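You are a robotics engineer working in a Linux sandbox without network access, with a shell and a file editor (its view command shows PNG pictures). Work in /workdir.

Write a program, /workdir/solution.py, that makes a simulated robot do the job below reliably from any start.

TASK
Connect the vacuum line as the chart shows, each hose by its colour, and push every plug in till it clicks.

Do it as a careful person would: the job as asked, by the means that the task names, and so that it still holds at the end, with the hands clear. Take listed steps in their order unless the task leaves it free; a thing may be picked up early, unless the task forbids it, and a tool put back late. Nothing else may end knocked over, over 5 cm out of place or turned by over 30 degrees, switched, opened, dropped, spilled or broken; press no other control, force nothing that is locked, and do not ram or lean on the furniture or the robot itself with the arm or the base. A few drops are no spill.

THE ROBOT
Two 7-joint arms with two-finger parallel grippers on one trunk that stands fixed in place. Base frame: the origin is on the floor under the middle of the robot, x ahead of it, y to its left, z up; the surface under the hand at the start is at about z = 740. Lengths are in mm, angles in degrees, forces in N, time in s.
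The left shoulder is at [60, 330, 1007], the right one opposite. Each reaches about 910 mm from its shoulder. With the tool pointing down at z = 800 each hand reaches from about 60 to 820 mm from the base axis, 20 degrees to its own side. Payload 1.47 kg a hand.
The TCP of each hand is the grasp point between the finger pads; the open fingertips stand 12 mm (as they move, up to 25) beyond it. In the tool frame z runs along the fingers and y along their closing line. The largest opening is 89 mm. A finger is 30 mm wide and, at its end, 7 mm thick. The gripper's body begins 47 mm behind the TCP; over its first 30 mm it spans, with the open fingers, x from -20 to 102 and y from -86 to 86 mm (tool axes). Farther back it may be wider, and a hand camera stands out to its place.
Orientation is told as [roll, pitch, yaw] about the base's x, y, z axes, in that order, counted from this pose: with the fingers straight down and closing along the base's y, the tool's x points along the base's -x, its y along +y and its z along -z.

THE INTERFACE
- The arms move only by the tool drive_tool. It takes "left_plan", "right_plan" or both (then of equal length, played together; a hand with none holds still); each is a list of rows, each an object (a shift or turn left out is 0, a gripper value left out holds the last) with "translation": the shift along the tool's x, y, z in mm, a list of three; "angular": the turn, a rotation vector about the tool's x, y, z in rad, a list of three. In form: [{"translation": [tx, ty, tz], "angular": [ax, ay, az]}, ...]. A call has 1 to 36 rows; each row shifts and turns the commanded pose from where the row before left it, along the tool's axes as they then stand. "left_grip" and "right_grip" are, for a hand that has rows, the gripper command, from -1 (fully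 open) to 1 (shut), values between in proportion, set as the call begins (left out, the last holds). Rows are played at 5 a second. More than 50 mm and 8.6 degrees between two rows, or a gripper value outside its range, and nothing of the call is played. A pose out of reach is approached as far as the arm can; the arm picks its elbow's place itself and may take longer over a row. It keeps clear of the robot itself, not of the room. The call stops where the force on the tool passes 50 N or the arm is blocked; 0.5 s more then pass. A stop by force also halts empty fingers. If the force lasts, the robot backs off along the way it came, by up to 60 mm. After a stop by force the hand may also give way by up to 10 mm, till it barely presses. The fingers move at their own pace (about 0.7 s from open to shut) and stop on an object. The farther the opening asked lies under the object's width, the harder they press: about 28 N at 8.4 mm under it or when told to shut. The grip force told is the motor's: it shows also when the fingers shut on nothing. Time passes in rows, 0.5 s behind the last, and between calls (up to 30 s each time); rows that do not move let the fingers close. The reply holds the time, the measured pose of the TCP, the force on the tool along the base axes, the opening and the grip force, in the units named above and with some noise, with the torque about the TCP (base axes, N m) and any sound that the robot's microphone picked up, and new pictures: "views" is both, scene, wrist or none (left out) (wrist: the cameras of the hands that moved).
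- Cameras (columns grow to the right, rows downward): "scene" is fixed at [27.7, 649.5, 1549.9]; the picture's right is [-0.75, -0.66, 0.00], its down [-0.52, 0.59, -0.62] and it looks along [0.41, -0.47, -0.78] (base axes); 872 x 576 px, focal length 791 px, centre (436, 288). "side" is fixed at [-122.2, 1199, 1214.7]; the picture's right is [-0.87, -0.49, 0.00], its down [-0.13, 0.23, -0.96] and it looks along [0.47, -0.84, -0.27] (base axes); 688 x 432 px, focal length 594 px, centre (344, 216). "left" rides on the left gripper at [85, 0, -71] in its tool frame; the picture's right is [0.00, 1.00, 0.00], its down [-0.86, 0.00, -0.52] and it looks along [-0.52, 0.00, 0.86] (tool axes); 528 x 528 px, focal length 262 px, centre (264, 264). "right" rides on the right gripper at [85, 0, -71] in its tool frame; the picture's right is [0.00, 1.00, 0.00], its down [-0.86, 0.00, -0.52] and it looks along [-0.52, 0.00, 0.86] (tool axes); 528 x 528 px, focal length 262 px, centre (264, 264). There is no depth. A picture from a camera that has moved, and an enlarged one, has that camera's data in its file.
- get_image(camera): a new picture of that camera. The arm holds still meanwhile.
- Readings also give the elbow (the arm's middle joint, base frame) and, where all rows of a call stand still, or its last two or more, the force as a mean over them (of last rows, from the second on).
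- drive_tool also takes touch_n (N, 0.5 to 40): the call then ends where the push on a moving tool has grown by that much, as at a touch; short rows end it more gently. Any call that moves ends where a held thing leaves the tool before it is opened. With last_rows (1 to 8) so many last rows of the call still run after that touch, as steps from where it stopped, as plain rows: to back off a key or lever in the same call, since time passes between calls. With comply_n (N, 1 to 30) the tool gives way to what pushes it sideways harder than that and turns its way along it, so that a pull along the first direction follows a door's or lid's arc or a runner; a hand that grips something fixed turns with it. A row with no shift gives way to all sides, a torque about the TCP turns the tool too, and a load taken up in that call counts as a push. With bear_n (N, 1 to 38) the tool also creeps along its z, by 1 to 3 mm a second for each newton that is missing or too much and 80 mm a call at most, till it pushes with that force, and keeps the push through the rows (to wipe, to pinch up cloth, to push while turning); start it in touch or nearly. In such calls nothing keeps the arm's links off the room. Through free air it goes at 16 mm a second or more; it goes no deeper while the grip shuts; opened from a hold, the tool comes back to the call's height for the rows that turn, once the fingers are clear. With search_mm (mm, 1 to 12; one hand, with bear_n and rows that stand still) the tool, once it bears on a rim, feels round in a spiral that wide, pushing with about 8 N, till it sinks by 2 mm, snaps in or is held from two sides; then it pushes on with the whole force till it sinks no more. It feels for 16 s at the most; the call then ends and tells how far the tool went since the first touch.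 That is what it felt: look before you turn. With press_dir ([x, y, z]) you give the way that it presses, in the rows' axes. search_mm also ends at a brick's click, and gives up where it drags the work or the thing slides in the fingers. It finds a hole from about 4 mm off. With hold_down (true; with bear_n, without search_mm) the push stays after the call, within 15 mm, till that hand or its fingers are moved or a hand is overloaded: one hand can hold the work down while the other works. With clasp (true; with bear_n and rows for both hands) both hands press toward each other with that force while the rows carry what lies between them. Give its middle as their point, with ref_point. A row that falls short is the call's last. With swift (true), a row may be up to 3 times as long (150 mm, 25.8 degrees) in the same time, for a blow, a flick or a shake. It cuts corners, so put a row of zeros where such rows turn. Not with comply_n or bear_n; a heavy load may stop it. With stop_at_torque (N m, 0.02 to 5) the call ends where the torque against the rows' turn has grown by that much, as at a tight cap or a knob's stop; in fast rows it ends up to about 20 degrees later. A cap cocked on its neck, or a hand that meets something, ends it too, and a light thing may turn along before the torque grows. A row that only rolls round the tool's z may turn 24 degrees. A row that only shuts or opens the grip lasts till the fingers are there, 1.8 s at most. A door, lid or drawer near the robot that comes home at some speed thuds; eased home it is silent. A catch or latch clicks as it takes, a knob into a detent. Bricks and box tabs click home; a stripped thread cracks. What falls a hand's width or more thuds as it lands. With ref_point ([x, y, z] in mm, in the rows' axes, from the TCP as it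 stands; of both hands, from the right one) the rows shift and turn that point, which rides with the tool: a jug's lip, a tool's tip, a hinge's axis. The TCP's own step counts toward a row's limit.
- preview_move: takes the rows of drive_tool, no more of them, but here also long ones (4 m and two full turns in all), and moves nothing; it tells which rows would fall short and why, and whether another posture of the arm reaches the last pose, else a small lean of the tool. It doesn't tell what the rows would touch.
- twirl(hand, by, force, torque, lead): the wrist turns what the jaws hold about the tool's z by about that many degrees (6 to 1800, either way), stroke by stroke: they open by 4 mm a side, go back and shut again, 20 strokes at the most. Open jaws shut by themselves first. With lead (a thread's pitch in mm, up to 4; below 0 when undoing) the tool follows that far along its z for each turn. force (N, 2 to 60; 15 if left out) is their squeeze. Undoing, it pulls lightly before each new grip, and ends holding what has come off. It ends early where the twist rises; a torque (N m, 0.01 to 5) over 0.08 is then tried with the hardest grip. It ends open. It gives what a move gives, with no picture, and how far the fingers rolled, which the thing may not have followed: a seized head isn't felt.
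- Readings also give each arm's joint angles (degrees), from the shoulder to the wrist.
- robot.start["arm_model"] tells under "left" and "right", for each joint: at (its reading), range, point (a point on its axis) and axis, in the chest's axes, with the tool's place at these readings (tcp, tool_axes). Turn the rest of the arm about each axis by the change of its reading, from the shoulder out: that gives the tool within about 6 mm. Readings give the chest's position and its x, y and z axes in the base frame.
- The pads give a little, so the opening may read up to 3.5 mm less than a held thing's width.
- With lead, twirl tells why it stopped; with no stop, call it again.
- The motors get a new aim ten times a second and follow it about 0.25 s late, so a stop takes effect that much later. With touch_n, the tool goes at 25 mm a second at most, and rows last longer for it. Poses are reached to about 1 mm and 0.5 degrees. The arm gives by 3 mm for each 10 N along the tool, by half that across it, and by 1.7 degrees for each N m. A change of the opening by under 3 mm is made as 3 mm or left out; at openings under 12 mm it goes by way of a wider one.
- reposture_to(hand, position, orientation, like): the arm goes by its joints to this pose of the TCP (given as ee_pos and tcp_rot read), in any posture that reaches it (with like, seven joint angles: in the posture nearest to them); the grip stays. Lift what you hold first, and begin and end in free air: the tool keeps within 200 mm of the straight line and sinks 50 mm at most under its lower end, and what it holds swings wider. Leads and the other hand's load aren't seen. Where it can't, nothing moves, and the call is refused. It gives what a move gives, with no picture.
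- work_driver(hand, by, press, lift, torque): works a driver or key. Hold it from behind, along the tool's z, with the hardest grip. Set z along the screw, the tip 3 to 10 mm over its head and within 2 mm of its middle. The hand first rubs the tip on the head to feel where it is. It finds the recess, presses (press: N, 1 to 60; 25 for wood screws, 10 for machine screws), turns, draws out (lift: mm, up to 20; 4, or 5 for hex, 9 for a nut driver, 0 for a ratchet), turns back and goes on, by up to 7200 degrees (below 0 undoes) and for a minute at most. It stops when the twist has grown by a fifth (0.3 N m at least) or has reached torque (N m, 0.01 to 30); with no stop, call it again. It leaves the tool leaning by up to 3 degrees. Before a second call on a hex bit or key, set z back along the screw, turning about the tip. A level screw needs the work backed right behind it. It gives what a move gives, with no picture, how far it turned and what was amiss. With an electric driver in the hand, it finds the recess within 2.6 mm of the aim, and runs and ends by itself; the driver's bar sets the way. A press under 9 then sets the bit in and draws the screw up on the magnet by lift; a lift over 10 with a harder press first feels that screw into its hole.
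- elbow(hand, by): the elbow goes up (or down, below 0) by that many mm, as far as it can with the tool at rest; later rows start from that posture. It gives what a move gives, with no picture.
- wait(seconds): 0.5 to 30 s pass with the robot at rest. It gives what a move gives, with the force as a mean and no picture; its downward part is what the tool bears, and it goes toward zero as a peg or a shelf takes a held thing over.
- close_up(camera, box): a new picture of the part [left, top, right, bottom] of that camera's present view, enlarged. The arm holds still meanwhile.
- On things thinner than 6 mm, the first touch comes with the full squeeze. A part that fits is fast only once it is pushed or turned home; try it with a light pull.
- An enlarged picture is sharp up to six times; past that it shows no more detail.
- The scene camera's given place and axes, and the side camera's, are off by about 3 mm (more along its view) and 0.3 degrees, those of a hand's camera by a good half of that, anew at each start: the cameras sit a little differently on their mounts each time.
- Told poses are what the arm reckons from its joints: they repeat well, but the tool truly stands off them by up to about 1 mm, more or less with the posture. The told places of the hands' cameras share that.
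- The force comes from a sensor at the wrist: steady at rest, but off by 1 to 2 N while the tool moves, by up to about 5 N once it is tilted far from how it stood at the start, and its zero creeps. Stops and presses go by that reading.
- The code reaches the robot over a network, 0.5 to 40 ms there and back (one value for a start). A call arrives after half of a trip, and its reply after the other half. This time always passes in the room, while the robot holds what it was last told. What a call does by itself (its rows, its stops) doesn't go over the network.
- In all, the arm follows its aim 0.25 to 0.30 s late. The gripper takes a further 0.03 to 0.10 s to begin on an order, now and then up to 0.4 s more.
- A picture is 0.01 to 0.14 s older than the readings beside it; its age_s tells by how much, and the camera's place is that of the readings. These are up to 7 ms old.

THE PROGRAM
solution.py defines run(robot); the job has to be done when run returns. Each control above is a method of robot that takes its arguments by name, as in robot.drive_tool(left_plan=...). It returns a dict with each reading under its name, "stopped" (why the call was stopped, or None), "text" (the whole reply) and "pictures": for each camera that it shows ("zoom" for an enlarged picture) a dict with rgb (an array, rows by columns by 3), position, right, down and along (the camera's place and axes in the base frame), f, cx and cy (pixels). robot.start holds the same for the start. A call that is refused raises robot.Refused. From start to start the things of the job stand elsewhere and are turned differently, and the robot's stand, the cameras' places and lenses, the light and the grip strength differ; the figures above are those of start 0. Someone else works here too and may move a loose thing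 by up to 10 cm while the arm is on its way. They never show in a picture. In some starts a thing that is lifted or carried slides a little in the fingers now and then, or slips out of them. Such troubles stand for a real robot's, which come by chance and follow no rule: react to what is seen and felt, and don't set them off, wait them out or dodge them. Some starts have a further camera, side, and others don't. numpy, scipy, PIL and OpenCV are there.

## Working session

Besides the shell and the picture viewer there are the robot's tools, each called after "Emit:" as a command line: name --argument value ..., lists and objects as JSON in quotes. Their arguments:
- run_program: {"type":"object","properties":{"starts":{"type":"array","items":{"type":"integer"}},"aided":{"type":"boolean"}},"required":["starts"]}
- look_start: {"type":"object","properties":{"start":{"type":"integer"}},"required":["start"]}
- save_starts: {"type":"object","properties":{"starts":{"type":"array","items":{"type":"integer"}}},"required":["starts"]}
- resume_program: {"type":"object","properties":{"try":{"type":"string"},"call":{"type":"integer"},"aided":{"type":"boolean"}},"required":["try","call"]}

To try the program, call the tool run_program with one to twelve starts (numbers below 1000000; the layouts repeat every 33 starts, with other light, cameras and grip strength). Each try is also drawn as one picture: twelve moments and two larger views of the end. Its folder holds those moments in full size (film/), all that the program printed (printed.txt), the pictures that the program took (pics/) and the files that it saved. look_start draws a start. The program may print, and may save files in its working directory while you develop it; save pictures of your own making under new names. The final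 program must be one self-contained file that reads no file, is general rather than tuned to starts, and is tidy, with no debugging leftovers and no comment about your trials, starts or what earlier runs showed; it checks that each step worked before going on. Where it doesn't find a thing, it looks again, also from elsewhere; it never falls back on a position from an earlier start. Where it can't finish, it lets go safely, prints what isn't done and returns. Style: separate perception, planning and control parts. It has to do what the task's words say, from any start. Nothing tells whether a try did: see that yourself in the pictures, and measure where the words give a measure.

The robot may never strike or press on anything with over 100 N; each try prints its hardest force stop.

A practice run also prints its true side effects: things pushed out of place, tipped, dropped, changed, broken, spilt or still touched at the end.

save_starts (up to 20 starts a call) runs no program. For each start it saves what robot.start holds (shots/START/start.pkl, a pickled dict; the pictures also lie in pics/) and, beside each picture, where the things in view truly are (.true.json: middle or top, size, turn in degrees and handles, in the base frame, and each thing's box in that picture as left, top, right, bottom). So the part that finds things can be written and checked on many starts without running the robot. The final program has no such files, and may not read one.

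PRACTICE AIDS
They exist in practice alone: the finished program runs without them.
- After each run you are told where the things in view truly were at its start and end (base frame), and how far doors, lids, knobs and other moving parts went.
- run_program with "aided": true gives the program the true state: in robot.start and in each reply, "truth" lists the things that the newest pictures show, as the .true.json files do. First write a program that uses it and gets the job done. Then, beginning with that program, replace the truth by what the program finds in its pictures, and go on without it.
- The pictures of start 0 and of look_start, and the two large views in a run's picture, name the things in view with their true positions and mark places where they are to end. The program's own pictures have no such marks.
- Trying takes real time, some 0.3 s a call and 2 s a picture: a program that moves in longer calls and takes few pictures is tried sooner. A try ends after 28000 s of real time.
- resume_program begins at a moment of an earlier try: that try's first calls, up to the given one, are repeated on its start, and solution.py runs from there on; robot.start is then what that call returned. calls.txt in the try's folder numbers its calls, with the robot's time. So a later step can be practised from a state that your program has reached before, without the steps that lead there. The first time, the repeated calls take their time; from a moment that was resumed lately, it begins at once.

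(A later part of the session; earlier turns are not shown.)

```bash
cd /workdir && cat src/00_head.py src/70_control.py
```

```text
"""Connect the vacuum line: every hose goes, by its colour, into the sockets that the chart gives it.

Perception  finds the sockets, the chart's wiring, the loose plugs and the held plug in the hand cameras' pictures.
Planning    chooses the next plug, the hold on it, and the hand and posture that bring it to its socket.
Control     moves the arms, checks each step by sight, touch and sound, and tries again after a setback.

Lengths are in mm, angles in degrees, forces in N, places in the robot's base frame unless told otherwise.
"""
from collections import Counter
from dataclasses import dataclass, replace
from functools import partial
from itertools import product

import cv2
import numpy as np
from scipy import ndimage
from scipy.optimize import least_squares
from scipy.spatial.transform import Rotation

COLOURS = ("black", "white", "green", "red", "blue")
BLACK, WHITE, GREEN, RED, BLUE, BRASS, BARE, UNSEEN = range(8)
SOCKET_COUNT = 2 * len(COLOURS)
UP = np.array([0.0, 0.0, 1.0])

# A plug is measured along its axis from its shoulder, the face of the body that carries the pin.
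BODY_LENGTH = 30.0
BODY_RADIUS = 8.3
PIN_LENGTH = 16.0
PIN_RADIUS = 3.8
BOOT_LENGTH = 10.0
BOOT_RADII = (5.2, 3.7)
HOSE_RADIUS = 3.0
HOSE_LENGTH = 385.0

# A socket shows as a brass ring on a device's upright panel.
RING_OUTER = 10.5
RING_INNER = 6.0
SOCKET_HEIGHT = 39.5    # over the bench
NOMINAL_BENCH = 740.0   # only for the first look; the bench's height is then seen and felt

FINGER_WIDTH = 30.0
FINGER_THICKNESS = 7.0
FINGERTIP = 24.8        # how far the nearly shut fingers reach beyond the TCP
FULL_OPENING = 89.0
FINGERS_DOWN = np.diag([-1.0, 1.0, -1.0])


def heading(yaw):
    """The level unit vector at this angle from straight ahead."""
    return np.array([np.cos(np.radians(yaw)), np.sin(np.radians(yaw)), 0.0])


def yaw_of(vector):
    return float(np.degrees(np.arctan2(vector[1], vector[0])))


def wrap(angle):
    return (angle + 180.0) % 360.0 - 180.0


def unit(vectors):
    return vectors / np.linalg.norm(vectors, axis=-1, keepdims=True)


def frame(yaw, pitch=0.0):
    """Axes (as columns) whose x points along the yaw and is raised by the pitch."""
    return Rotation.from_euler("xyz", [0.0, -pitch, yaw], degrees=True).as_matrix()


@dataclass
class Pose:
    """A place with three axes (the columns of a rotation matrix)."""
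    place: np.ndarray
    axes: np.ndarray

    def apply(self, points):
        return np.asarray(points, float) @ self.axes.T + self.place

    def local(self, points):
        return (np.asarray(points, float) - self.place) @ self.axes

    def inverse(self):
        return Pose(-self.place @ self.axes, self.axes.T)

    def moved(self, shift):
        return Pose(self.place + shift, self.axes)

    def turned(self, point, axis, angle):
        """This pose turned about the axis through the point."""
        turn = Rotation.from_rotvec(axis * angle, degrees=True).as_matrix()
        return Pose(point - turn @ point, turn) @ self

    def __matmul__(self, other):
        return Pose(self.apply(other.place), self.axes @ other.axes)


def tool_pose(place, yaw, lean=0.0):
    """The tool with its camera trailing, heading along the yaw, the fingers leaning forward."""
    return Pose(np.array(place, float), frame(yaw, lean) @ FINGERS_DOWN)


def lean_of(tool):
    """How far the fingers lean forward."""
    return np.degrees(np.arcsin(-tool.axes[2, 0]))


# ======================================================================================
# Control
# ======================================================================================

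RELEASE_OPENING = 30.0
STAND_OFF = 12.0        # between pin and panel before the push
LOOK_DROP = 7.0         # a plug held this much too low leaves the socket in sight
FLUSH = 1.2             # the widest gap that a plug that is home may seem to have
WATCH_HEIGHT = 290.0
WATCH_POSTS = (230.0, 170.0, 330.0)     # how far from the middle the hands stand to look over the bench
MOST_STEPS = 60


# ---- the robot

class Link:
    """The robot with its newest readings and a count of the clicks heard."""

    def __init__(self, robot):
        self.robot = robot
        self.readings = dict(robot.start)
        self.clicks = 0

    def call(self, control, **arguments):
        reply = getattr(self.robot, control)(**arguments)
        self.readings.update(reply)
        heard = [line for line in reply["text"].splitlines() if line.startswith("heard")]
        self.clicks += sum("snap" in line or "click" in line for line in heard)
        return reply


def rows_between(pose, targets, step):
    """The rows that lead straight from pose to pose, by at most `step` each."""
    rows = []
    for target in targets:
        shift = target.place - pose.place
        turn = Rotation.from_matrix(pose.axes.T @ target.axes).as_rotvec()
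        count = int(max(np.linalg.norm(shift) / step, np.degrees(np.linalg.norm(turn)) / 7)) + 1
        for row in range(count):
            axes = pose.axes @ Rotation.from_rotvec(turn * row / count).as_matrix()
            rows.append({"translation": (shift @ axes / count).tolist(), "angular": (turn / count).tolist()})
        pose = target
    return rows


class Arm:
    """One arm with its gripper and camera."""
    STIFFNESS = 3.3     # N per mm, about the most that the arm has in any posture

    def __init__(self, link, hand):
        self.link = link
        self.hand = hand
        start = link.robot.start
        chest = Pose(np.array(start["chest position"], float), np.array(start["chest axes"], float).T)
        self.kinematics = Kinematics(start["arm_model"][hand], chest)
        self.side = np.sign(self.kinematics.shoulder[1])
        self.camera_offset = np.zeros(3)
        self.lens = self.look()
        self.mount = self.pose.inverse() @ self.lens.camera

    def reading(self, name):
        return np.array(self.link.readings[f"{self.hand}_{name}"], float)

    @property
    def pose(self):
        turn = Rotation.from_euler("xyz", self.reading("tcp_rot"), degrees=True).as_matrix()
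        return Pose(self.reading("ee_pos"), turn @ FINGERS_DOWN)

    @property
    def joints(self):
        return self.reading("joint angles")

    @property
    def opening(self):
        return float(self.reading("gripper_width"))

    @property
    def force(self):
        return self.reading("wrist_force")

    @property
    def holds_plug(self):
        return abs(self.opening - 2 * BODY_RADIUS) < 3

    def look(self):
        return View(self.link.call("get_image", camera=self.hand)["pictures"][self.hand], self.camera_offset)

    def zoom(self, pixel, width):
        """An enlarged view of the square about a pixel."""
        size = self.lens.rgb.shape[0]
        half = int(np.clip(width, size / 6, size) / 2)
        middle = np.clip(np.round(pixel), half, size - half).astype(int)
        reply = self.link.call("close_up", camera=self.hand, box=np.r_[middle - half, middle + half].tolist())
        return View(reply["pictures"]["zoom"], self.camera_offset)

    def look_at(self, point, width):
        """An enlarged view that spans `width` at the point."""
        local = self.lens.camera.apply((self.pose @ self.mount).local(point))
        return self.zoom(self.lens.project(local), width * self.lens.scale(local))

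    def look_closely(self):
        """Two enlarged views that cover all that the fingers leave free."""
        size = self.lens.rgb.shape[0]
        return [self.zoom((column, 0), 0.6 * size) for column in (0, size)]

    def play(self, rows, opening=None, **options):
        if opening is not None:
            options[f"{self.hand}_grip"] = float(np.clip(1 - 2 * opening / FULL_OPENING, -1, 1))
        return self.link.call("drive_tool", **{f"{self.hand}_plan": rows}, **options)

    def move(self, *targets, step=40.0, **options):
        """Go straight from pose to pose, by at most `step` a row."""
        rows = rows_between(self.pose, targets, step)
        for first in range(0, len(rows), 36):
            reply = self.play(rows[first:first + 36], **options)
            if reply["stopped"]:
                break
        return reply

    def press(self, direction, most, way, clicks):
        """Push harder and harder, up to `most`, till a firm push has followed a click or the tool has gone `way`.

        The arm bends aside under the load, which would wedge a plug, so each step also takes
        out the side forces and the tilt. It ends with the load taken off.
        """
        start = aim = self.pose
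        rest = self.force
        for force in np.minimum(np.linspace(0.6, 1.15, 10), 1) * most:
            clicked = self.link.clicks > clicks
            shift = (force * direction + self.force - rest) / self.STIFFNESS
            shift -= max(0.0, shift @ direction - 5) * direction
            tilt = Rotation.from_matrix(start.axes @ self.pose.axes.T).as_rotvec()
            last, aim = aim, Pose(aim.place + shift, Rotation.from_rotvec(0.7 * tilt).as_matrix() @ aim.axes)
            if self.play(rows_between(last, [aim], 3))["stopped"]:
                return
            firm = (rest - self.force) @ direction > most / 2
            if (clicked and firm) or (self.pose.place - start.place) @ direction > way:
                break
        self.play(rows_between(aim, [self.pose], 6))

    def is_at(self, target, distance=4.0, angle=3.0):
        """Whether the tool is within this distance and angle of a pose."""
        turn = Rotation.from_matrix(self.pose.axes.T @ target.axes).magnitude()
        return np.linalg.norm(self.pose.place - target.place) < distance and np.degrees(turn) < angle

    def grip(self, opening):
        self.play([{}], opening)

    def reposture(self, target, joints):
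        """Go by the joints to a pose in free air; False if the arm can't."""
        if joints is None:
            return False
        if self.is_at(target) and abs(self.joints - joints).max() < 15:
            return True
        orientation = Rotation.from_matrix(target.axes @ FINGERS_DOWN).as_euler("xyz", degrees=True)
        try:
            self.link.call("reposture_to", hand=self.hand, position=target.place.tolist(),
                           orientation=orientation.tolist(), like=joints.tolist())
        except self.link.robot.Refused:
            return False
        return self.is_at(target)
```

```bash
cd /workdir && cat src/30_plugs.py; cat dev/build.sh; cat dev/resume3.py | cut -c1-300 | head -60; cat dev/hooks.py dev/hooks2.py | cut -c1-250
```

```text
# ---- the loose plugs

LINE_STEP = 4.0         # between the points of a traced hose
CLEAR_PLUG = 0.95       # the score of a plug that shows beyond doubt


def classify(rgb, bench_colour):
    """The label of each pixel. Tints are taken against the bench's own, so light and shade drop out."""
    ratios = rgb / bench_colour
    light = ratios.mean(2)
    red, green, blue = np.moveaxis(ratios, 2, 0) / (light + 0.04)
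    plain = (abs(blue - red) < 0.08) & (abs(green - red) < 0.06) & (light > 0.4)
    shade = light / ((smooth(light * plain, 10) + 0.01) / (smooth(plain, 10) + 0.01))
    greyness = np.clip(blue - red, 0, 0.25)
    tests = {RED: red - np.maximum(green, blue) > 0.25 + np.maximum(green - blue, 0),
             BRASS: np.minimum(red, green) - blue > 0.25,
             BLUE: blue - np.maximum(red, green) > 0.45,
             GREEN: green - np.maximum(red, blue) > 0.13,
             BLACK: shade < 0.42 + 1.6 * greyness,
             WHITE: shade > 1.4 - 2.4 * greyness}
    labels = np.select(list(tests.values()), list(tests), BARE).astype(np.uint8)
    solid = sum(cv2.morphologyEx((labels == label).astype(np.uint8), cv2.MORPH_OPEN, np.ones((3, 3)))
                for label in range(UNSEEN))
    return labels[tuple(ndimage.distance_transform_edt(solid == 0, return_distances=False, return_indices=True))]


class Map:
    """One view redrawn from above and labelled, at a pixel per mm. Its places are in the bench's frame."""
    CORNER = np.array([-420, -620])
    SHAPE = (422, 1240)

    def __init__(self, view, bench):
        self.view, self.bench = view, bench
        self.eye = bench.pose.local(view.camera.place)
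        self.places = np.moveaxis(np.indices(self.SHAPE), 0, 2) + self.CORNER
        points = bench.pose.apply(np.dstack([self.places, np.full(self.SHAPE, BODY_RADIUS)]))
        seen = view.shows(points) & (self.places[..., 0] < 0) & (self.places[..., 0] > -bench.depth)
        sharp = smooth(view.rgb, max(0.3, 0.4 * view.focal / self.eye[2]))
        self.rgb = cv2.remap(sharp, view.project(points).astype(np.float32), None, cv2.INTER_LINEAR)
        open_bench = seen & (abs(self.places[..., 0] + 150) < 130)
        self.labels = np.full(self.SHAPE, UNSEEN, np.uint8)
        if open_bench.any():
            window = ndimage.find_objects(seen.astype(int))[0]
            self.labels[window] = classify(self.rgb[window], np.median(self.rgb[open_bench], 0))
            self.labels[~seen] = UNSEEN

    def at(self, image, places):
        """The values of a map-sized image at these places."""
        cells = np.clip(np.rint(places - self.CORNER).astype(int), 0, np.array(self.SHAPE) - 1)
        return image[cells[..., 0], cells[..., 1]]

    def lowered(self, place, height):
        """Where a thing shows that is at this height over the place."""
        return self.eye[:2] + (place - self.eye[:2]) * (self.eye[2] - BODY_RADIUS) / (self.eye[2] - height)

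    def raised(self, mask, height):
        """Where the things in the mask stand if they are at this height over the bench."""
        scale = (self.eye[2] - height) / (self.eye[2] - BODY_RADIUS)
        row, column = (self.eye[:2] - self.CORNER) * (1 - scale)
        shrink = np.array([[scale, 0, column], [0, scale, row]])
        return cv2.warpAffine(mask.astype(np.uint8), shrink, self.SHAPE[::-1]) > 0


def bench_depth(plans):
    """How far the bench top reaches from the panels: up to where most of a map's row gets darker."""
    light = np.hstack([plan.rgb.mean(2) for plan in plans])
    seen = np.hstack([plan.labels != UNSEEN for plan in plans])
    both = seen[:-6] & seen[6:]
    share = (both & (light[:-6] < 0.85 * light[6:])).sum(1) / (both.sum(1) + 50)
    return -(share.argmax() + 6.0 + Map.CORNER[0]) if share.max() > 0.3 else np.inf


def bare_spot(plan, near):
    """A place far from all hoses and close to `near`, above all in its distance from the panels."""
    bare = np.minimum(ndimage.distance_transform_edt(plan.labels == BARE), 70)
    away = np.linalg.norm((plan.places - near) * [4, 1], axis=2)
    return plan.places.reshape(-1, 2)[(bare - away / 8).argmax()]


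def patch(along, across, step=3.0):
    """Points that cover a rectangle given by its two spans."""
    axes = [np.linspace(low, high, int((high - low) / step + 1.5)) for low, high in (along, across)]
    return np.stack(np.meshgrid(*axes), -1).reshape(-1, 2)


def laid(points, places, yaws):
    """Flat points turned by each of the yaws and put at each of the places."""
    angles = np.radians(np.asarray(yaws, float))[..., None]
    turned = [points[:, 0] * np.cos(angles) - points[:, 1] * np.sin(angles),
              points[:, 0] * np.sin(angles) + points[:, 1] * np.cos(angles)]
    return np.stack(turned, -1) + np.asarray(places, float)[..., None, :]


@dataclass(eq=False)
class Plug:
    """A loose plug in the map that shows it: the place of its shoulder and the way it points."""
    plan: Map
    colour: int
    place: np.ndarray
    yaw: float
    score: float = 0.0

    def along(self, distance):
        """The places on its axis that lie this far ahead of the shoulder."""
        return self.place + np.multiply.outer(distance, heading(self.yaw)[:2])

    def is_in(self, socket):
        """Whether this is rather the sight of a plug that sticks in the socket."""
        rear = self.plan.lowered([-BODY_LENGTH - 4, self.plan.bench.row[socket]], SOCKET_HEIGHT)
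        tail = self.along(-BODY_LENGTH - np.arange(0, 21, 5))
        return np.linalg.norm(tail - rear, axis=1).min() < 14 and abs(self.yaw) < 30


def plug_pattern(colour):
    """A plug seen from above: points about its body's middle, and what each label there says for a plug."""
    end = BODY_LENGTH / 2
    parts = [(patch((1 - end, end - 1), (-7.5, 7.5)), {colour: 1.0, BARE: -1.5, BRASS: -0.5}),
             (patch((end + 3, end + PIN_LENGTH - 2), (-2, 2), 2), {BRASS: 0.35, BARE: -0.3, colour: -0.35}),
             (-patch((end + 3, end + BOOT_LENGTH - 1), (-2, 2), 2), {BLACK: 0.2, BARE: -0.3, BRASS: -0.3}),
             (-patch((end + BOOT_LENGTH + 3, end + BOOT_LENGTH + 20), (-1, 1), 2), {colour: 0.25, BARE: -0.2})]
    for side in (-1, 1):
        parts.append((patch((-end, end), (11, 15)) * [1, side], {colour: -0.4}))
        parts += [(patch((end + 3, end + 12), (6, 9)) * [way, side], {colour: -0.25}) for way in (-1, 1)]
    votes = [np.tile([vote.get(label, 0) / len(points) for label in range(UNSEEN + 1)], (len(points), 1))
             for points, vote in parts]
    return np.concatenate([points for points, _ in parts]), np.concatenate(votes)


def fit_plug(plan, colour, middle):
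    """The plug of this colour that best fits the map near `middle`. In doubt, it points toward the panels."""
    points, votes = plug_pattern(colour)
    yaw = 0.0
    for reach, step, turn, turn_step in ((12, 3, 180, 10), (3, 1, 8, 2), (1, 0.5, 2, 1)):
        places = middle + patch((-reach, reach), (-reach, reach), step)
        yaws = yaw + np.arange(-turn, turn + 0.1, turn_step)
        scores = votes[np.arange(len(points)), plan.at(plan.labels, laid(points, places[:, None], yaws))].sum(-1)
        merits = scores + 0.08 * np.cos(np.radians(yaws - yaw))
        best = np.argwhere(merits >= merits.max() - 0.02) if step < 3 else np.argwhere(merits == merits.max())[:1]
        middle, yaw = places[best[:, 0]].mean(0), yaws[best[:, 1]].mean()
    return Plug(plan, colour, middle + BODY_LENGTH / 2 * heading(yaw)[:2], wrap(yaw), scores.max())


def hidden_plugs(plan, colour):
    """Where a hose of this colour runs in between the devices, its plug is supposed to lie just beyond."""
    places, yaws = patch((-3, -3), plan.bench.row[[-1, 0]] + [-120, 120], 2), np.arange(-64, 65, 4)

    def share(span, aside, *labels):
        return plan.at(np.isin(plan.labels, labels), laid(patch(span, (aside, aside)), places[:, None], yaws)).mean(-1)

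    shares = share((-6, 0), 0, colour, BLACK) * share((-70, 0), 0, colour) - share((-70, 0), 13, colour)
    return [Plug(plan, colour, places[place] + BODY_LENGTH * heading(yaws[yaw])[:2], yaws[yaw], shares[place, yaw] / 2)
            for place, yaw in np.argwhere(shares > 0.7)]


def find_plugs(plan, colour):
    """The loose plugs of one colour in a map, the clearest first."""
    own = plan.labels == colour
    bulk = smooth(own, 6) - smooth(own, 20)
    peaks = np.argwhere((bulk > 0.25) & (bulk == ndimage.maximum_filter(bulk, 19)))
    peaks = peaks[np.argsort(-bulk[tuple(peaks.T)])][:12]
    plugs = [fit_plug(plan, colour, peak + Map.CORNER) for peak in peaks]
    return distinct([plug for plug in plugs if plug.score > 0.55] + hidden_plugs(plan, colour))


def distinct(plugs):
    """Of sightings at one place, only the clearest."""
    kept = []
    for plug in sorted(plugs, key=lambda plug: -plug.score):
        middle = plug.along(-BODY_LENGTH / 2)
        if all(np.linalg.norm(other.along(np.linspace(-BODY_LENGTH - 10, 10, 12)) - middle, axis=1).min() > 13
               for other in kept):
            kept.append(plug)
    return kept


def trace_hose(plug, length=160.0):
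    """The middle line of a plug and its hose as far as it shows: points from the shoulder backward."""
    plan = plug.plan
    support = smooth((plan.labels == plug.colour) * 1.0 - (plan.labels == BARE), 1.5)
    turns = np.arange(-12.0, 13.0, 3.0)
    lines = plug.along(-np.arange(LINE_STEP / 2, BODY_LENGTH + BOOT_LENGTH, LINE_STEP))[None]
    known = lines.shape[1]
    yaws, scores = np.array([plug.yaw + 180]), np.zeros(1)
    for _ in range(int(length / LINE_STEP)):
        yaws = np.add.outer(yaws, turns).ravel()
        lines = lines.repeat(len(turns), 0)
        ends = laid(np.array([[LINE_STEP, 0]]), lines[:, -1], yaws)
        scores = np.subtract.outer(scores, (turns / 20) ** 2).ravel() + plan.at(support, ends[:, 0])
        order = np.argsort(-scores)
        states = np.column_stack([ends[:, 0] // 1.5, yaws // 3])[order]
        kept = order[np.sort(np.unique(states, axis=0, return_index=True)[1])[:200]]
        lines, yaws, scores = np.hstack([lines, ends])[kept], yaws[kept], scores[kept]
    return lines[0, :known + np.cumsum(np.r_[0, plan.at(support, lines[0, known:]) - 0.15]).argmax()]


def free_room(plug, line, raised_colours):
    """For each place of the plug's map, the way to the nearest thing other than this plug and its hose.

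    It is negative inside a thing. Hoses of the raised colours hang from a socket, so they may
    be anywhere along the line of sight up to the socket's height.
    """
    plan = plug.plan

    def near(points, radius):
        cells = np.rint(points - Map.CORNER).astype(np.int32)[:, ::-1]
        return cv2.polylines(np.zeros(Map.SHAPE, np.uint8), [cells], False, 1, int(2 * radius)) > 0

    labels = plan.labels.copy()
    body = near(plug.along([-3, 3 - BODY_LENGTH]), BODY_RADIUS + 6)
    labels[(labels == plug.colour) & (body | near(line, HOSE_RADIUS + 4))] = BARE
    labels[(labels == BLACK) & near(plug.along([-BODY_LENGTH, -BODY_LENGTH - BOOT_LENGTH]), 9)] = BARE
    labels[(labels == BRASS) & near(plug.along([0, PIN_LENGTH]), PIN_RADIUS + 4)] = BARE
    _, blobs, stats, _ = cv2.connectedComponentsWithStats((labels != BARE).astype(np.uint8))
    taken = (labels != BARE) & (stats[blobs, cv2.CC_STAT_AREA] > 70)
    hanging = taken & np.isin(labels, raised_colours)
    for height, reach in ((19, 200), (30, 150), (SOCKET_HEIGHT, 110)):
        taken |= plan.raised(hanging, height) & (plan.places[..., 0] > -reach)
    outside, inside = (cv2.distanceTransform(mask.astype(np.uint8), cv2.DIST_L2, 5) for mask in (~taken, taken))
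    return outside - inside


#!/bin/bash
cd /workdir; cat src/[0-9]*.py "$@" > solution.py; python3 -c "import ast;ast.parse(open('solution.py').read())"

_ji=Job.__init__
def _init(j,robot):
    for k,v in _K.items(): robot.start.setdefault(k,v)
    _ji(j,robot)
    T=np.array([[503,365],[517,254],[523,208],[535,106.5],[549.5,-3],[555,-49],[561,-94],[567,-140],[581,-250],[597,-379]],float)
    j.bench=Bench(np.c_[T,np.full(10,778.0)]+12*heading(7.2),7.2,738.5); j.bench.depth=320; j.seated=set(range(10))-{5,6,7}; j.wiring=(0,0,1,3,1,2,3,4,2,4)
    for a in j.arms.values():
        o=camera_offset([a.lens],a.pose,a.opening); log('OFF',o)
        if o is not None: a.camera_offset=o
    _bench(None,j)
Job.__init__=_init
Job.survey=Job.read_wiring=Job.measure_bench=lambda *a:None
MOST_STEPS=12
# ---------------- development hooks (not part of the final program)
import pickle as _pickle, time as _time, inspect as _inspect
np.set_printoptions(precision=1, suppress=True, linewidth=220)
_T0=_time.time(); META=[]; NCALL=[0]
def log(*a): print(*a, file=open('log.txt','a'))
_call=Link.call
def _logged(self, control, **kw):
    who='/'.join(f.function for f in _inspect.stack(0)[1:7][::-1] if f.function not in ('play','move','look','look_at','zoom','look_closely','grip','_w','<listcomp>','<genexpr>','<dictcomp>'))[-40:]
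    try: r=_call(self, control, **kw)
    except self.robot.Refused as e:
        log('   REFUSED',who.split('/')[-2],kw.get('hand'),np.round(kw.get('position',0)),np.round(kw.get('like',0)),str(e)[:300]); raise
    NCALL[0]+=1
    R=self.readings
    if control in('get_image','close_up'):
        h=kw['camera']
        META.append(dict(n=NCALL[0],who=who,kw=kw,truth=r.get('truth'),time=R['time'],note=dict(NOTE),**{k:R.get(f'{h}_{k}') for k in('ee_pos','tcp_rot','gripper_width')}))
        _pickle.dump(META,open('meta.pkl','wb'))
        log(f'   #{NCALL[0]} pic{len(META)-1}',h,who)
    else:
        h=kw.get('hand') or ('left' if 'left_plan' in kw else 'right')
        ex=[l[:150] for l in r['text'].split('\n') if not l.startswith(('left_','right_','chest','time','left joints','right joints'))]
        log(f'   #{NCALL[0]} t={R["time"]}',control[:3],h[0],who.split('/')[-1],np.array(R[h+'_ee_pos']),np.array(R[h+'_tcp_rot']),'F',np.array(R[h+'_wrist_force']),'w',R[h+'_gripper_width'],R[h+'_finger_force'],'q',np.round(R[h+'_joint angles']).ast
    return r
Link.call=_logged
NOTE={}
# step-level logging
def _tp(truth):
    out=[]
    for t in truth or []:
        if 'plug' in t['name']:
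            y=wrap(t['yaw']+90); y=y if abs(y)<100 else wrap(y+180)
            out.append((COLOURS.index(t['name'].split()[0]),np.array(t['centre'])+12*heading(y),y,t['tilt']))
    return out
def _near(link,c,p):
    l=[x for x in _tp(link.readings.get('truth')) if x[0]==c]
    return min(l,key=lambda x:np.linalg.norm(x[1]-p)) if l else None
def _wrap(cls,name,after=None,before=None):
    f=getattr(cls,name)
    def _w(*a,**k):
        if before: before(*a,**k)
        try: r=f(*a,**k)
        except Setback as e:
            if name in('connect','press_again'): log('SETBACK',e)
            raise
        if after: after(r,*a,**k)
        return r
    setattr(cls,name,_w)
def _bench(r,j,*a):
    b=j.bench; NOTE['bench']=(b.rings.copy(),b.yaw,b.top,b.depth)
    for h,x in j.arms.items(): NOTE['off_'+h]=x.camera_offset
    t=_tp(j.link.robot.start.get('truth'))
    log('BENCH',b.pose.place,round(b.yaw,1),b.depth,'true top',t and np.median([x[1][2] for x in t])-8.3,[x.camera_offset for x in j.arms.values()])
_wrap(Job,'survey',_bench); _wrap(Job,'measure_bench',_bench)
_wrap(Job,'read_wiring',lambda r,j:log('WIRING',j.wiring==(0,0,1,3,1,2,3,4,2,4),'pics',sum('read_wiring' in m['who'] for m in META)))
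def _seats(j): NOTE.update(seated={k:j.bench.rings[k].copy() for k in j.seated})
_wrap(Job,'find_loose_plugs',lambda r,j:log('LOOSE',len(r),'of',10-len(j.seated),'min score',round(min([p.score for p in r],default=0),2)),_seats)
def _st(j,s):
    NOTE.update(colour=s.plug.colour,socket=s.socket,step=NOTE.get('step',-1)+1,plug=(s.plug.place,s.plug.yaw)); log(f'STEP {NOTE["step"]} #{NCALL[0]}',COLOURS[s.plug.colour],s.plug.place.round(),round(s.plug.yaw),'->',s.socket,'ASIDE'*s.aside)
_wrap(Job,'connect',lambda r,j,s:_seats(j),_st)
_wrap(Job,'press_again',None,lambda j,s:(NOTE.update(colour=j.wiring[s],socket=s),log(f'STEP x #{NCALL[0]} again{s}')))
_wrap(Job,'hover',lambda r,*a:log('ROUTE',r[0].arm.hand,r[1]))
def _ld(r,j,arm,plug):
    p=j.bench.point(r.plug.place); q=_near(j.link,plug.colour,p); h=r.push_hold()
    log('SEEN',round(r.plug.score,2),q and ((p-q[1])@frame(q[2]),round(r.plug.yaw+j.bench.yaw-q[2]),q[3]),'hold',h and (h.back,round(float(h.room),1),h.leans[0]))
_wrap(Job,'look_down',_ld)
_wrap(Access,'best_pull',lambda r,*a:log('PULL',r and (r[0].back,r[0].place.round(),round(r[0].yaw),round(float(r[0].room),1),r[1].round())))
_wrap(Access,'tight_hold',lambda r,a,w:log('TIGHT',r and (r.back,((r.landing.place-r.place)@frame(r.yaw)[:2,:2]).round(),round(float(r.room),1),r.leans[0],a.way_out(r))))
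_wrap(Worker,'choose_roll',lambda r,w,*a:w.roll and log('ROLL',w.roll))
_FS=[0]
_fpp=fit_plug_pose
def fit_plug_pose(*a,**k):
    r=_fpp(*a,**k); _FS[0]=r[1]; return r
def _ch(r,w):
    arm=w.arm; ex=Pose(*NOTE['held']); q=_near(arm.link,NOTE['colour'],arm.pose.place); P=arm.pose@w.held
    pitch=np.degrees(np.arcsin(P.axes[2,0])); d=ex.local(w.held.place)
    e=q and np.r_[-P.local(q[1]),pitch-q[3]+90]
    odd=_FS[0]<0.45 or abs(d).max()>3.5 or abs(pitch)>6 or (q and abs(e).max()>4.5)
    log('HELD' if odd else '   held',round(_FS[0],2),d,round(pitch),'err',e)
_wrap(Worker,'look_between_fingers',_ch,lambda w:NOTE.update(held=(w.held.place,w.held.axes)))
_fr=find_ring
def find_ring(v,g,y):
    r=_fr(v,g,y); log('RING none' if r is None else f'   ring {(r-g)@frame(y)}'); return r
_wrap(Worker,'press_home',lambda r,w,s,c:log('PUSH',r,((w.arm.pose@w.held).place-w.bench.rings[s])@frame(w.bench.yaw)))
_wrap(Worker,'grip_in_socket',None,lambda w,s,gap,lean:log('REGRIP',round(gap,1)))
_wrap(Job,'gap_at',lambda r,j,arm,s:log('INSPECT' if (s in j.seated)!=(r is not None and r<3.5) else '   gap',s,r and round(r,1),round(_FS[0],2)))
_jr=Job.run
def _jrun(j):
    try: _jr(j)
    except Exception:
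        import traceback; log(traceback.format_exc()); raise
Job.run=_jrun
_run=run
def run(robot):
    try: _run(robot)
    except Exception:
        import traceback; log(traceback.format_exc()); print(traceback.format_exc()[-600:])
    import resource; log('END real',round(_time.time()-_T0),'MB',resource.getrusage(0).ru_maxrss//1000)
_wrap(Access,'bundle_pull',lambda r,*a:r and log('PULL bundle',(r[0].back,r[0].place.round(),round(r[0].yaw),round(float(r[0].room),1),r[1].round())))
```

```bash
cd /workdir && cp dev/solution_v3.py solution.py && grep -v "^   #" runs/036_start502579/log.txt | cut -c1-200 | head -100; ls runs/036_start502579
```

```text
OFF [-2.   1.1  3.4]
OFF [1.5 0.3 1.8]
BENCH [561.9  -5.5 738.5] 7.2 320 true top 769.7 [array([-2. ,  1.1,  3.4]), array([1.5, 0.3, 1.8])]
LOOSE 3 of 3 min score 1.08
STEP 0 #4 green [ -13. -126.] -29 -> 5 
ROUTE right 18
SEEN 1.8 (array([ 1.7, -0.4,  0.8]), 1, 90) hold None
TIGHT (14.0, array([  0., -12.]), -3.3, 28, np.float64(13.0))
SETBACK the fingers did not get down to the bench
   gap 5 None 0.28
LOOSE 3 of 3 min score 1.07
STEP 1 #23 green [ -13. -131.] -31 -> 5 
ROUTE right 8
SEEN 1.79 (array([ 1.4, -0.1,  0.8]), 0, 90) hold None
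PULL bundle (94.0, array([-96., -83.]), -22, 7.2, array([-75.,   0.]))
ROUTE right 8
LOOSE 3 of 3 min score 1.1
STEP 2 #42 green [ -12. -124.] -30 -> 5 
ROUTE right 23
SEEN 1.8 (array([ 1. , -0.2,  0.8]), 1, 90) hold None
TIGHT (14.0, array([  0., -12.]), -3.7, 28, np.float64(14.0))
SETBACK the fingers did not get down to the bench
   gap 5 None 0.29
LOOSE 3 of 3 min score 1.1
STEP 3 #61 green [ -14. -133.] -32 -> 5 
ROUTE left 8
SEEN 1.78 (array([ 3. , -0.8,  0.8]), 0, 90) hold None
PULL bundle (74.0, array([-78., -94.]), -30, 8.0, array([-74.,   0.]))
ROUTE right 8
LOOSE 3 of 3 min score 1.23
STEP 4 #81 red [ -23. -120.] -17 -> 6 
ROUTE right 8
SEEN 1.8 (array([ 1.4,  0.1, -1.2]), -1, 85) hold None
TIGHT (18.0, array([-0., 12.]), -7.7, 8, np.float64(4.0))
SETBACK the fingers did not get down to the bench
   gap 6 None 0.27
LOOSE 3 of 3 min score 1.2
STEP 5 #100 red [ -12. -112.] -13 -> 6 
ROUTE right 8
SEEN 1.7 (array([ 2.7,  0.6, -1.2]), 1, 85) hold None
PULL bundle (86.0, array([-99., -91.]), -24, 7.6, array([-75.,   0.]))
ROUTE right 8
LOOSE 3 of 3 min score 1.23
STEP 6 #120 red [ -15. -110.] -11 -> 6 
ROUTE right 8
SEEN 1.78 (array([ 1.9, -1. , -0.2]), 0, 85) hold None
TIGHT (14.0, array([-0., 12.]), -7.0, 8, np.float64(11.0))
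SETBACK the fingers did not get down to the bench
   gap 6 None 0.27
LOOSE 3 of 3 min score 1.23
STEP 7 #139 green [ -14. -132.] -32 -> 5 
ROUTE right 23
SEEN 1.8 (array([ 1.9, -0.6,  0.8]), 1, 90) hold None
TIGHT None
ROUTE left 8
SEEN 1.78 (array([ 4.2, -1. ,  0.8]), 1, 90) hold None
PULL bundle (74.0, array([-76., -93.]), -28, 7.4, array([-77.,   0.]))
ROUTE right 8
LOOSE 3 of 3 min score 1.32
STEP 8 #162 red [ -27. -119.] -18 -> 6 
ROUTE right 8
SEEN 1.68 (array([ 3.7, -0.5, -2.2]), 1, 87) hold None
PULL (150.0, array([-166.,  -65.]), -47, 4.4, array([ 2., 48.]))
ROUTE right 8
LOOSE 3 of 3 min score 1.25
STEP 9 #182 blue [   2. -180.] 21 -> 7 
ROUTE right 8
SEEN 1.4 (array([ 1.1, -0.3, -1.2]), 0, 82) hold None
TIGHT None
ROUTE left 8
SEEN 1.15 (array([ 4. , -0.5, -1.2]), 1, 82) hold None
PULL (74.0, array([ -67., -204.]), 13, 14.2, array([-77.,  23.]))
ROUTE left 8
LOOSE 3 of 3 min score 1.35
STEP 10 #203 blue [-106. -124.] 56 -> 7 
ROUTE left 8
SEEN 1.8 (array([ 0.9, -1.6, -0.2]), 0, 85) hold (22.0, 36.6, 8)
HELD 0.69 [-2.1 -0.  -0.4] -6 err [-0.5 -0.2 -0.5 -1.3]
   held 0.75 [0.5 0.2 0.1] 0 err [-0.2 -0.6  1.1 -1.1]
   ring [ 0.  -0.6  0.4]
PUSH True [ 0.2 -0.   0.2]
LOOSE 2 of 2 min score 1.29
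STEP 11 #233 red [-22. -76.] 0 -> 6 
ROUTE right 8
SEEN 1.8 (array([ 2.4, -0.4, -4.2]), 0, 90) hold None
TIGHT (14.0, array([-0., 12.]), -7.3, 8, np.float64(6.0))
SETBACK the fingers did not get down to the bench
Traceback (most recent call last):
  File "solution.py", line 1816, in _jrun
    try: _jr(j)
         ~~~^^^
  File "solution.py", line 1717, in run
    raise GiveUp("too many steps went wrong")
<run_path>.GiveUp: too many steps went wrong

END real 402 MB 230
calls.txt
film
film.png
log.txt
meta.pkl
pics
printed.txt
solution.py
```

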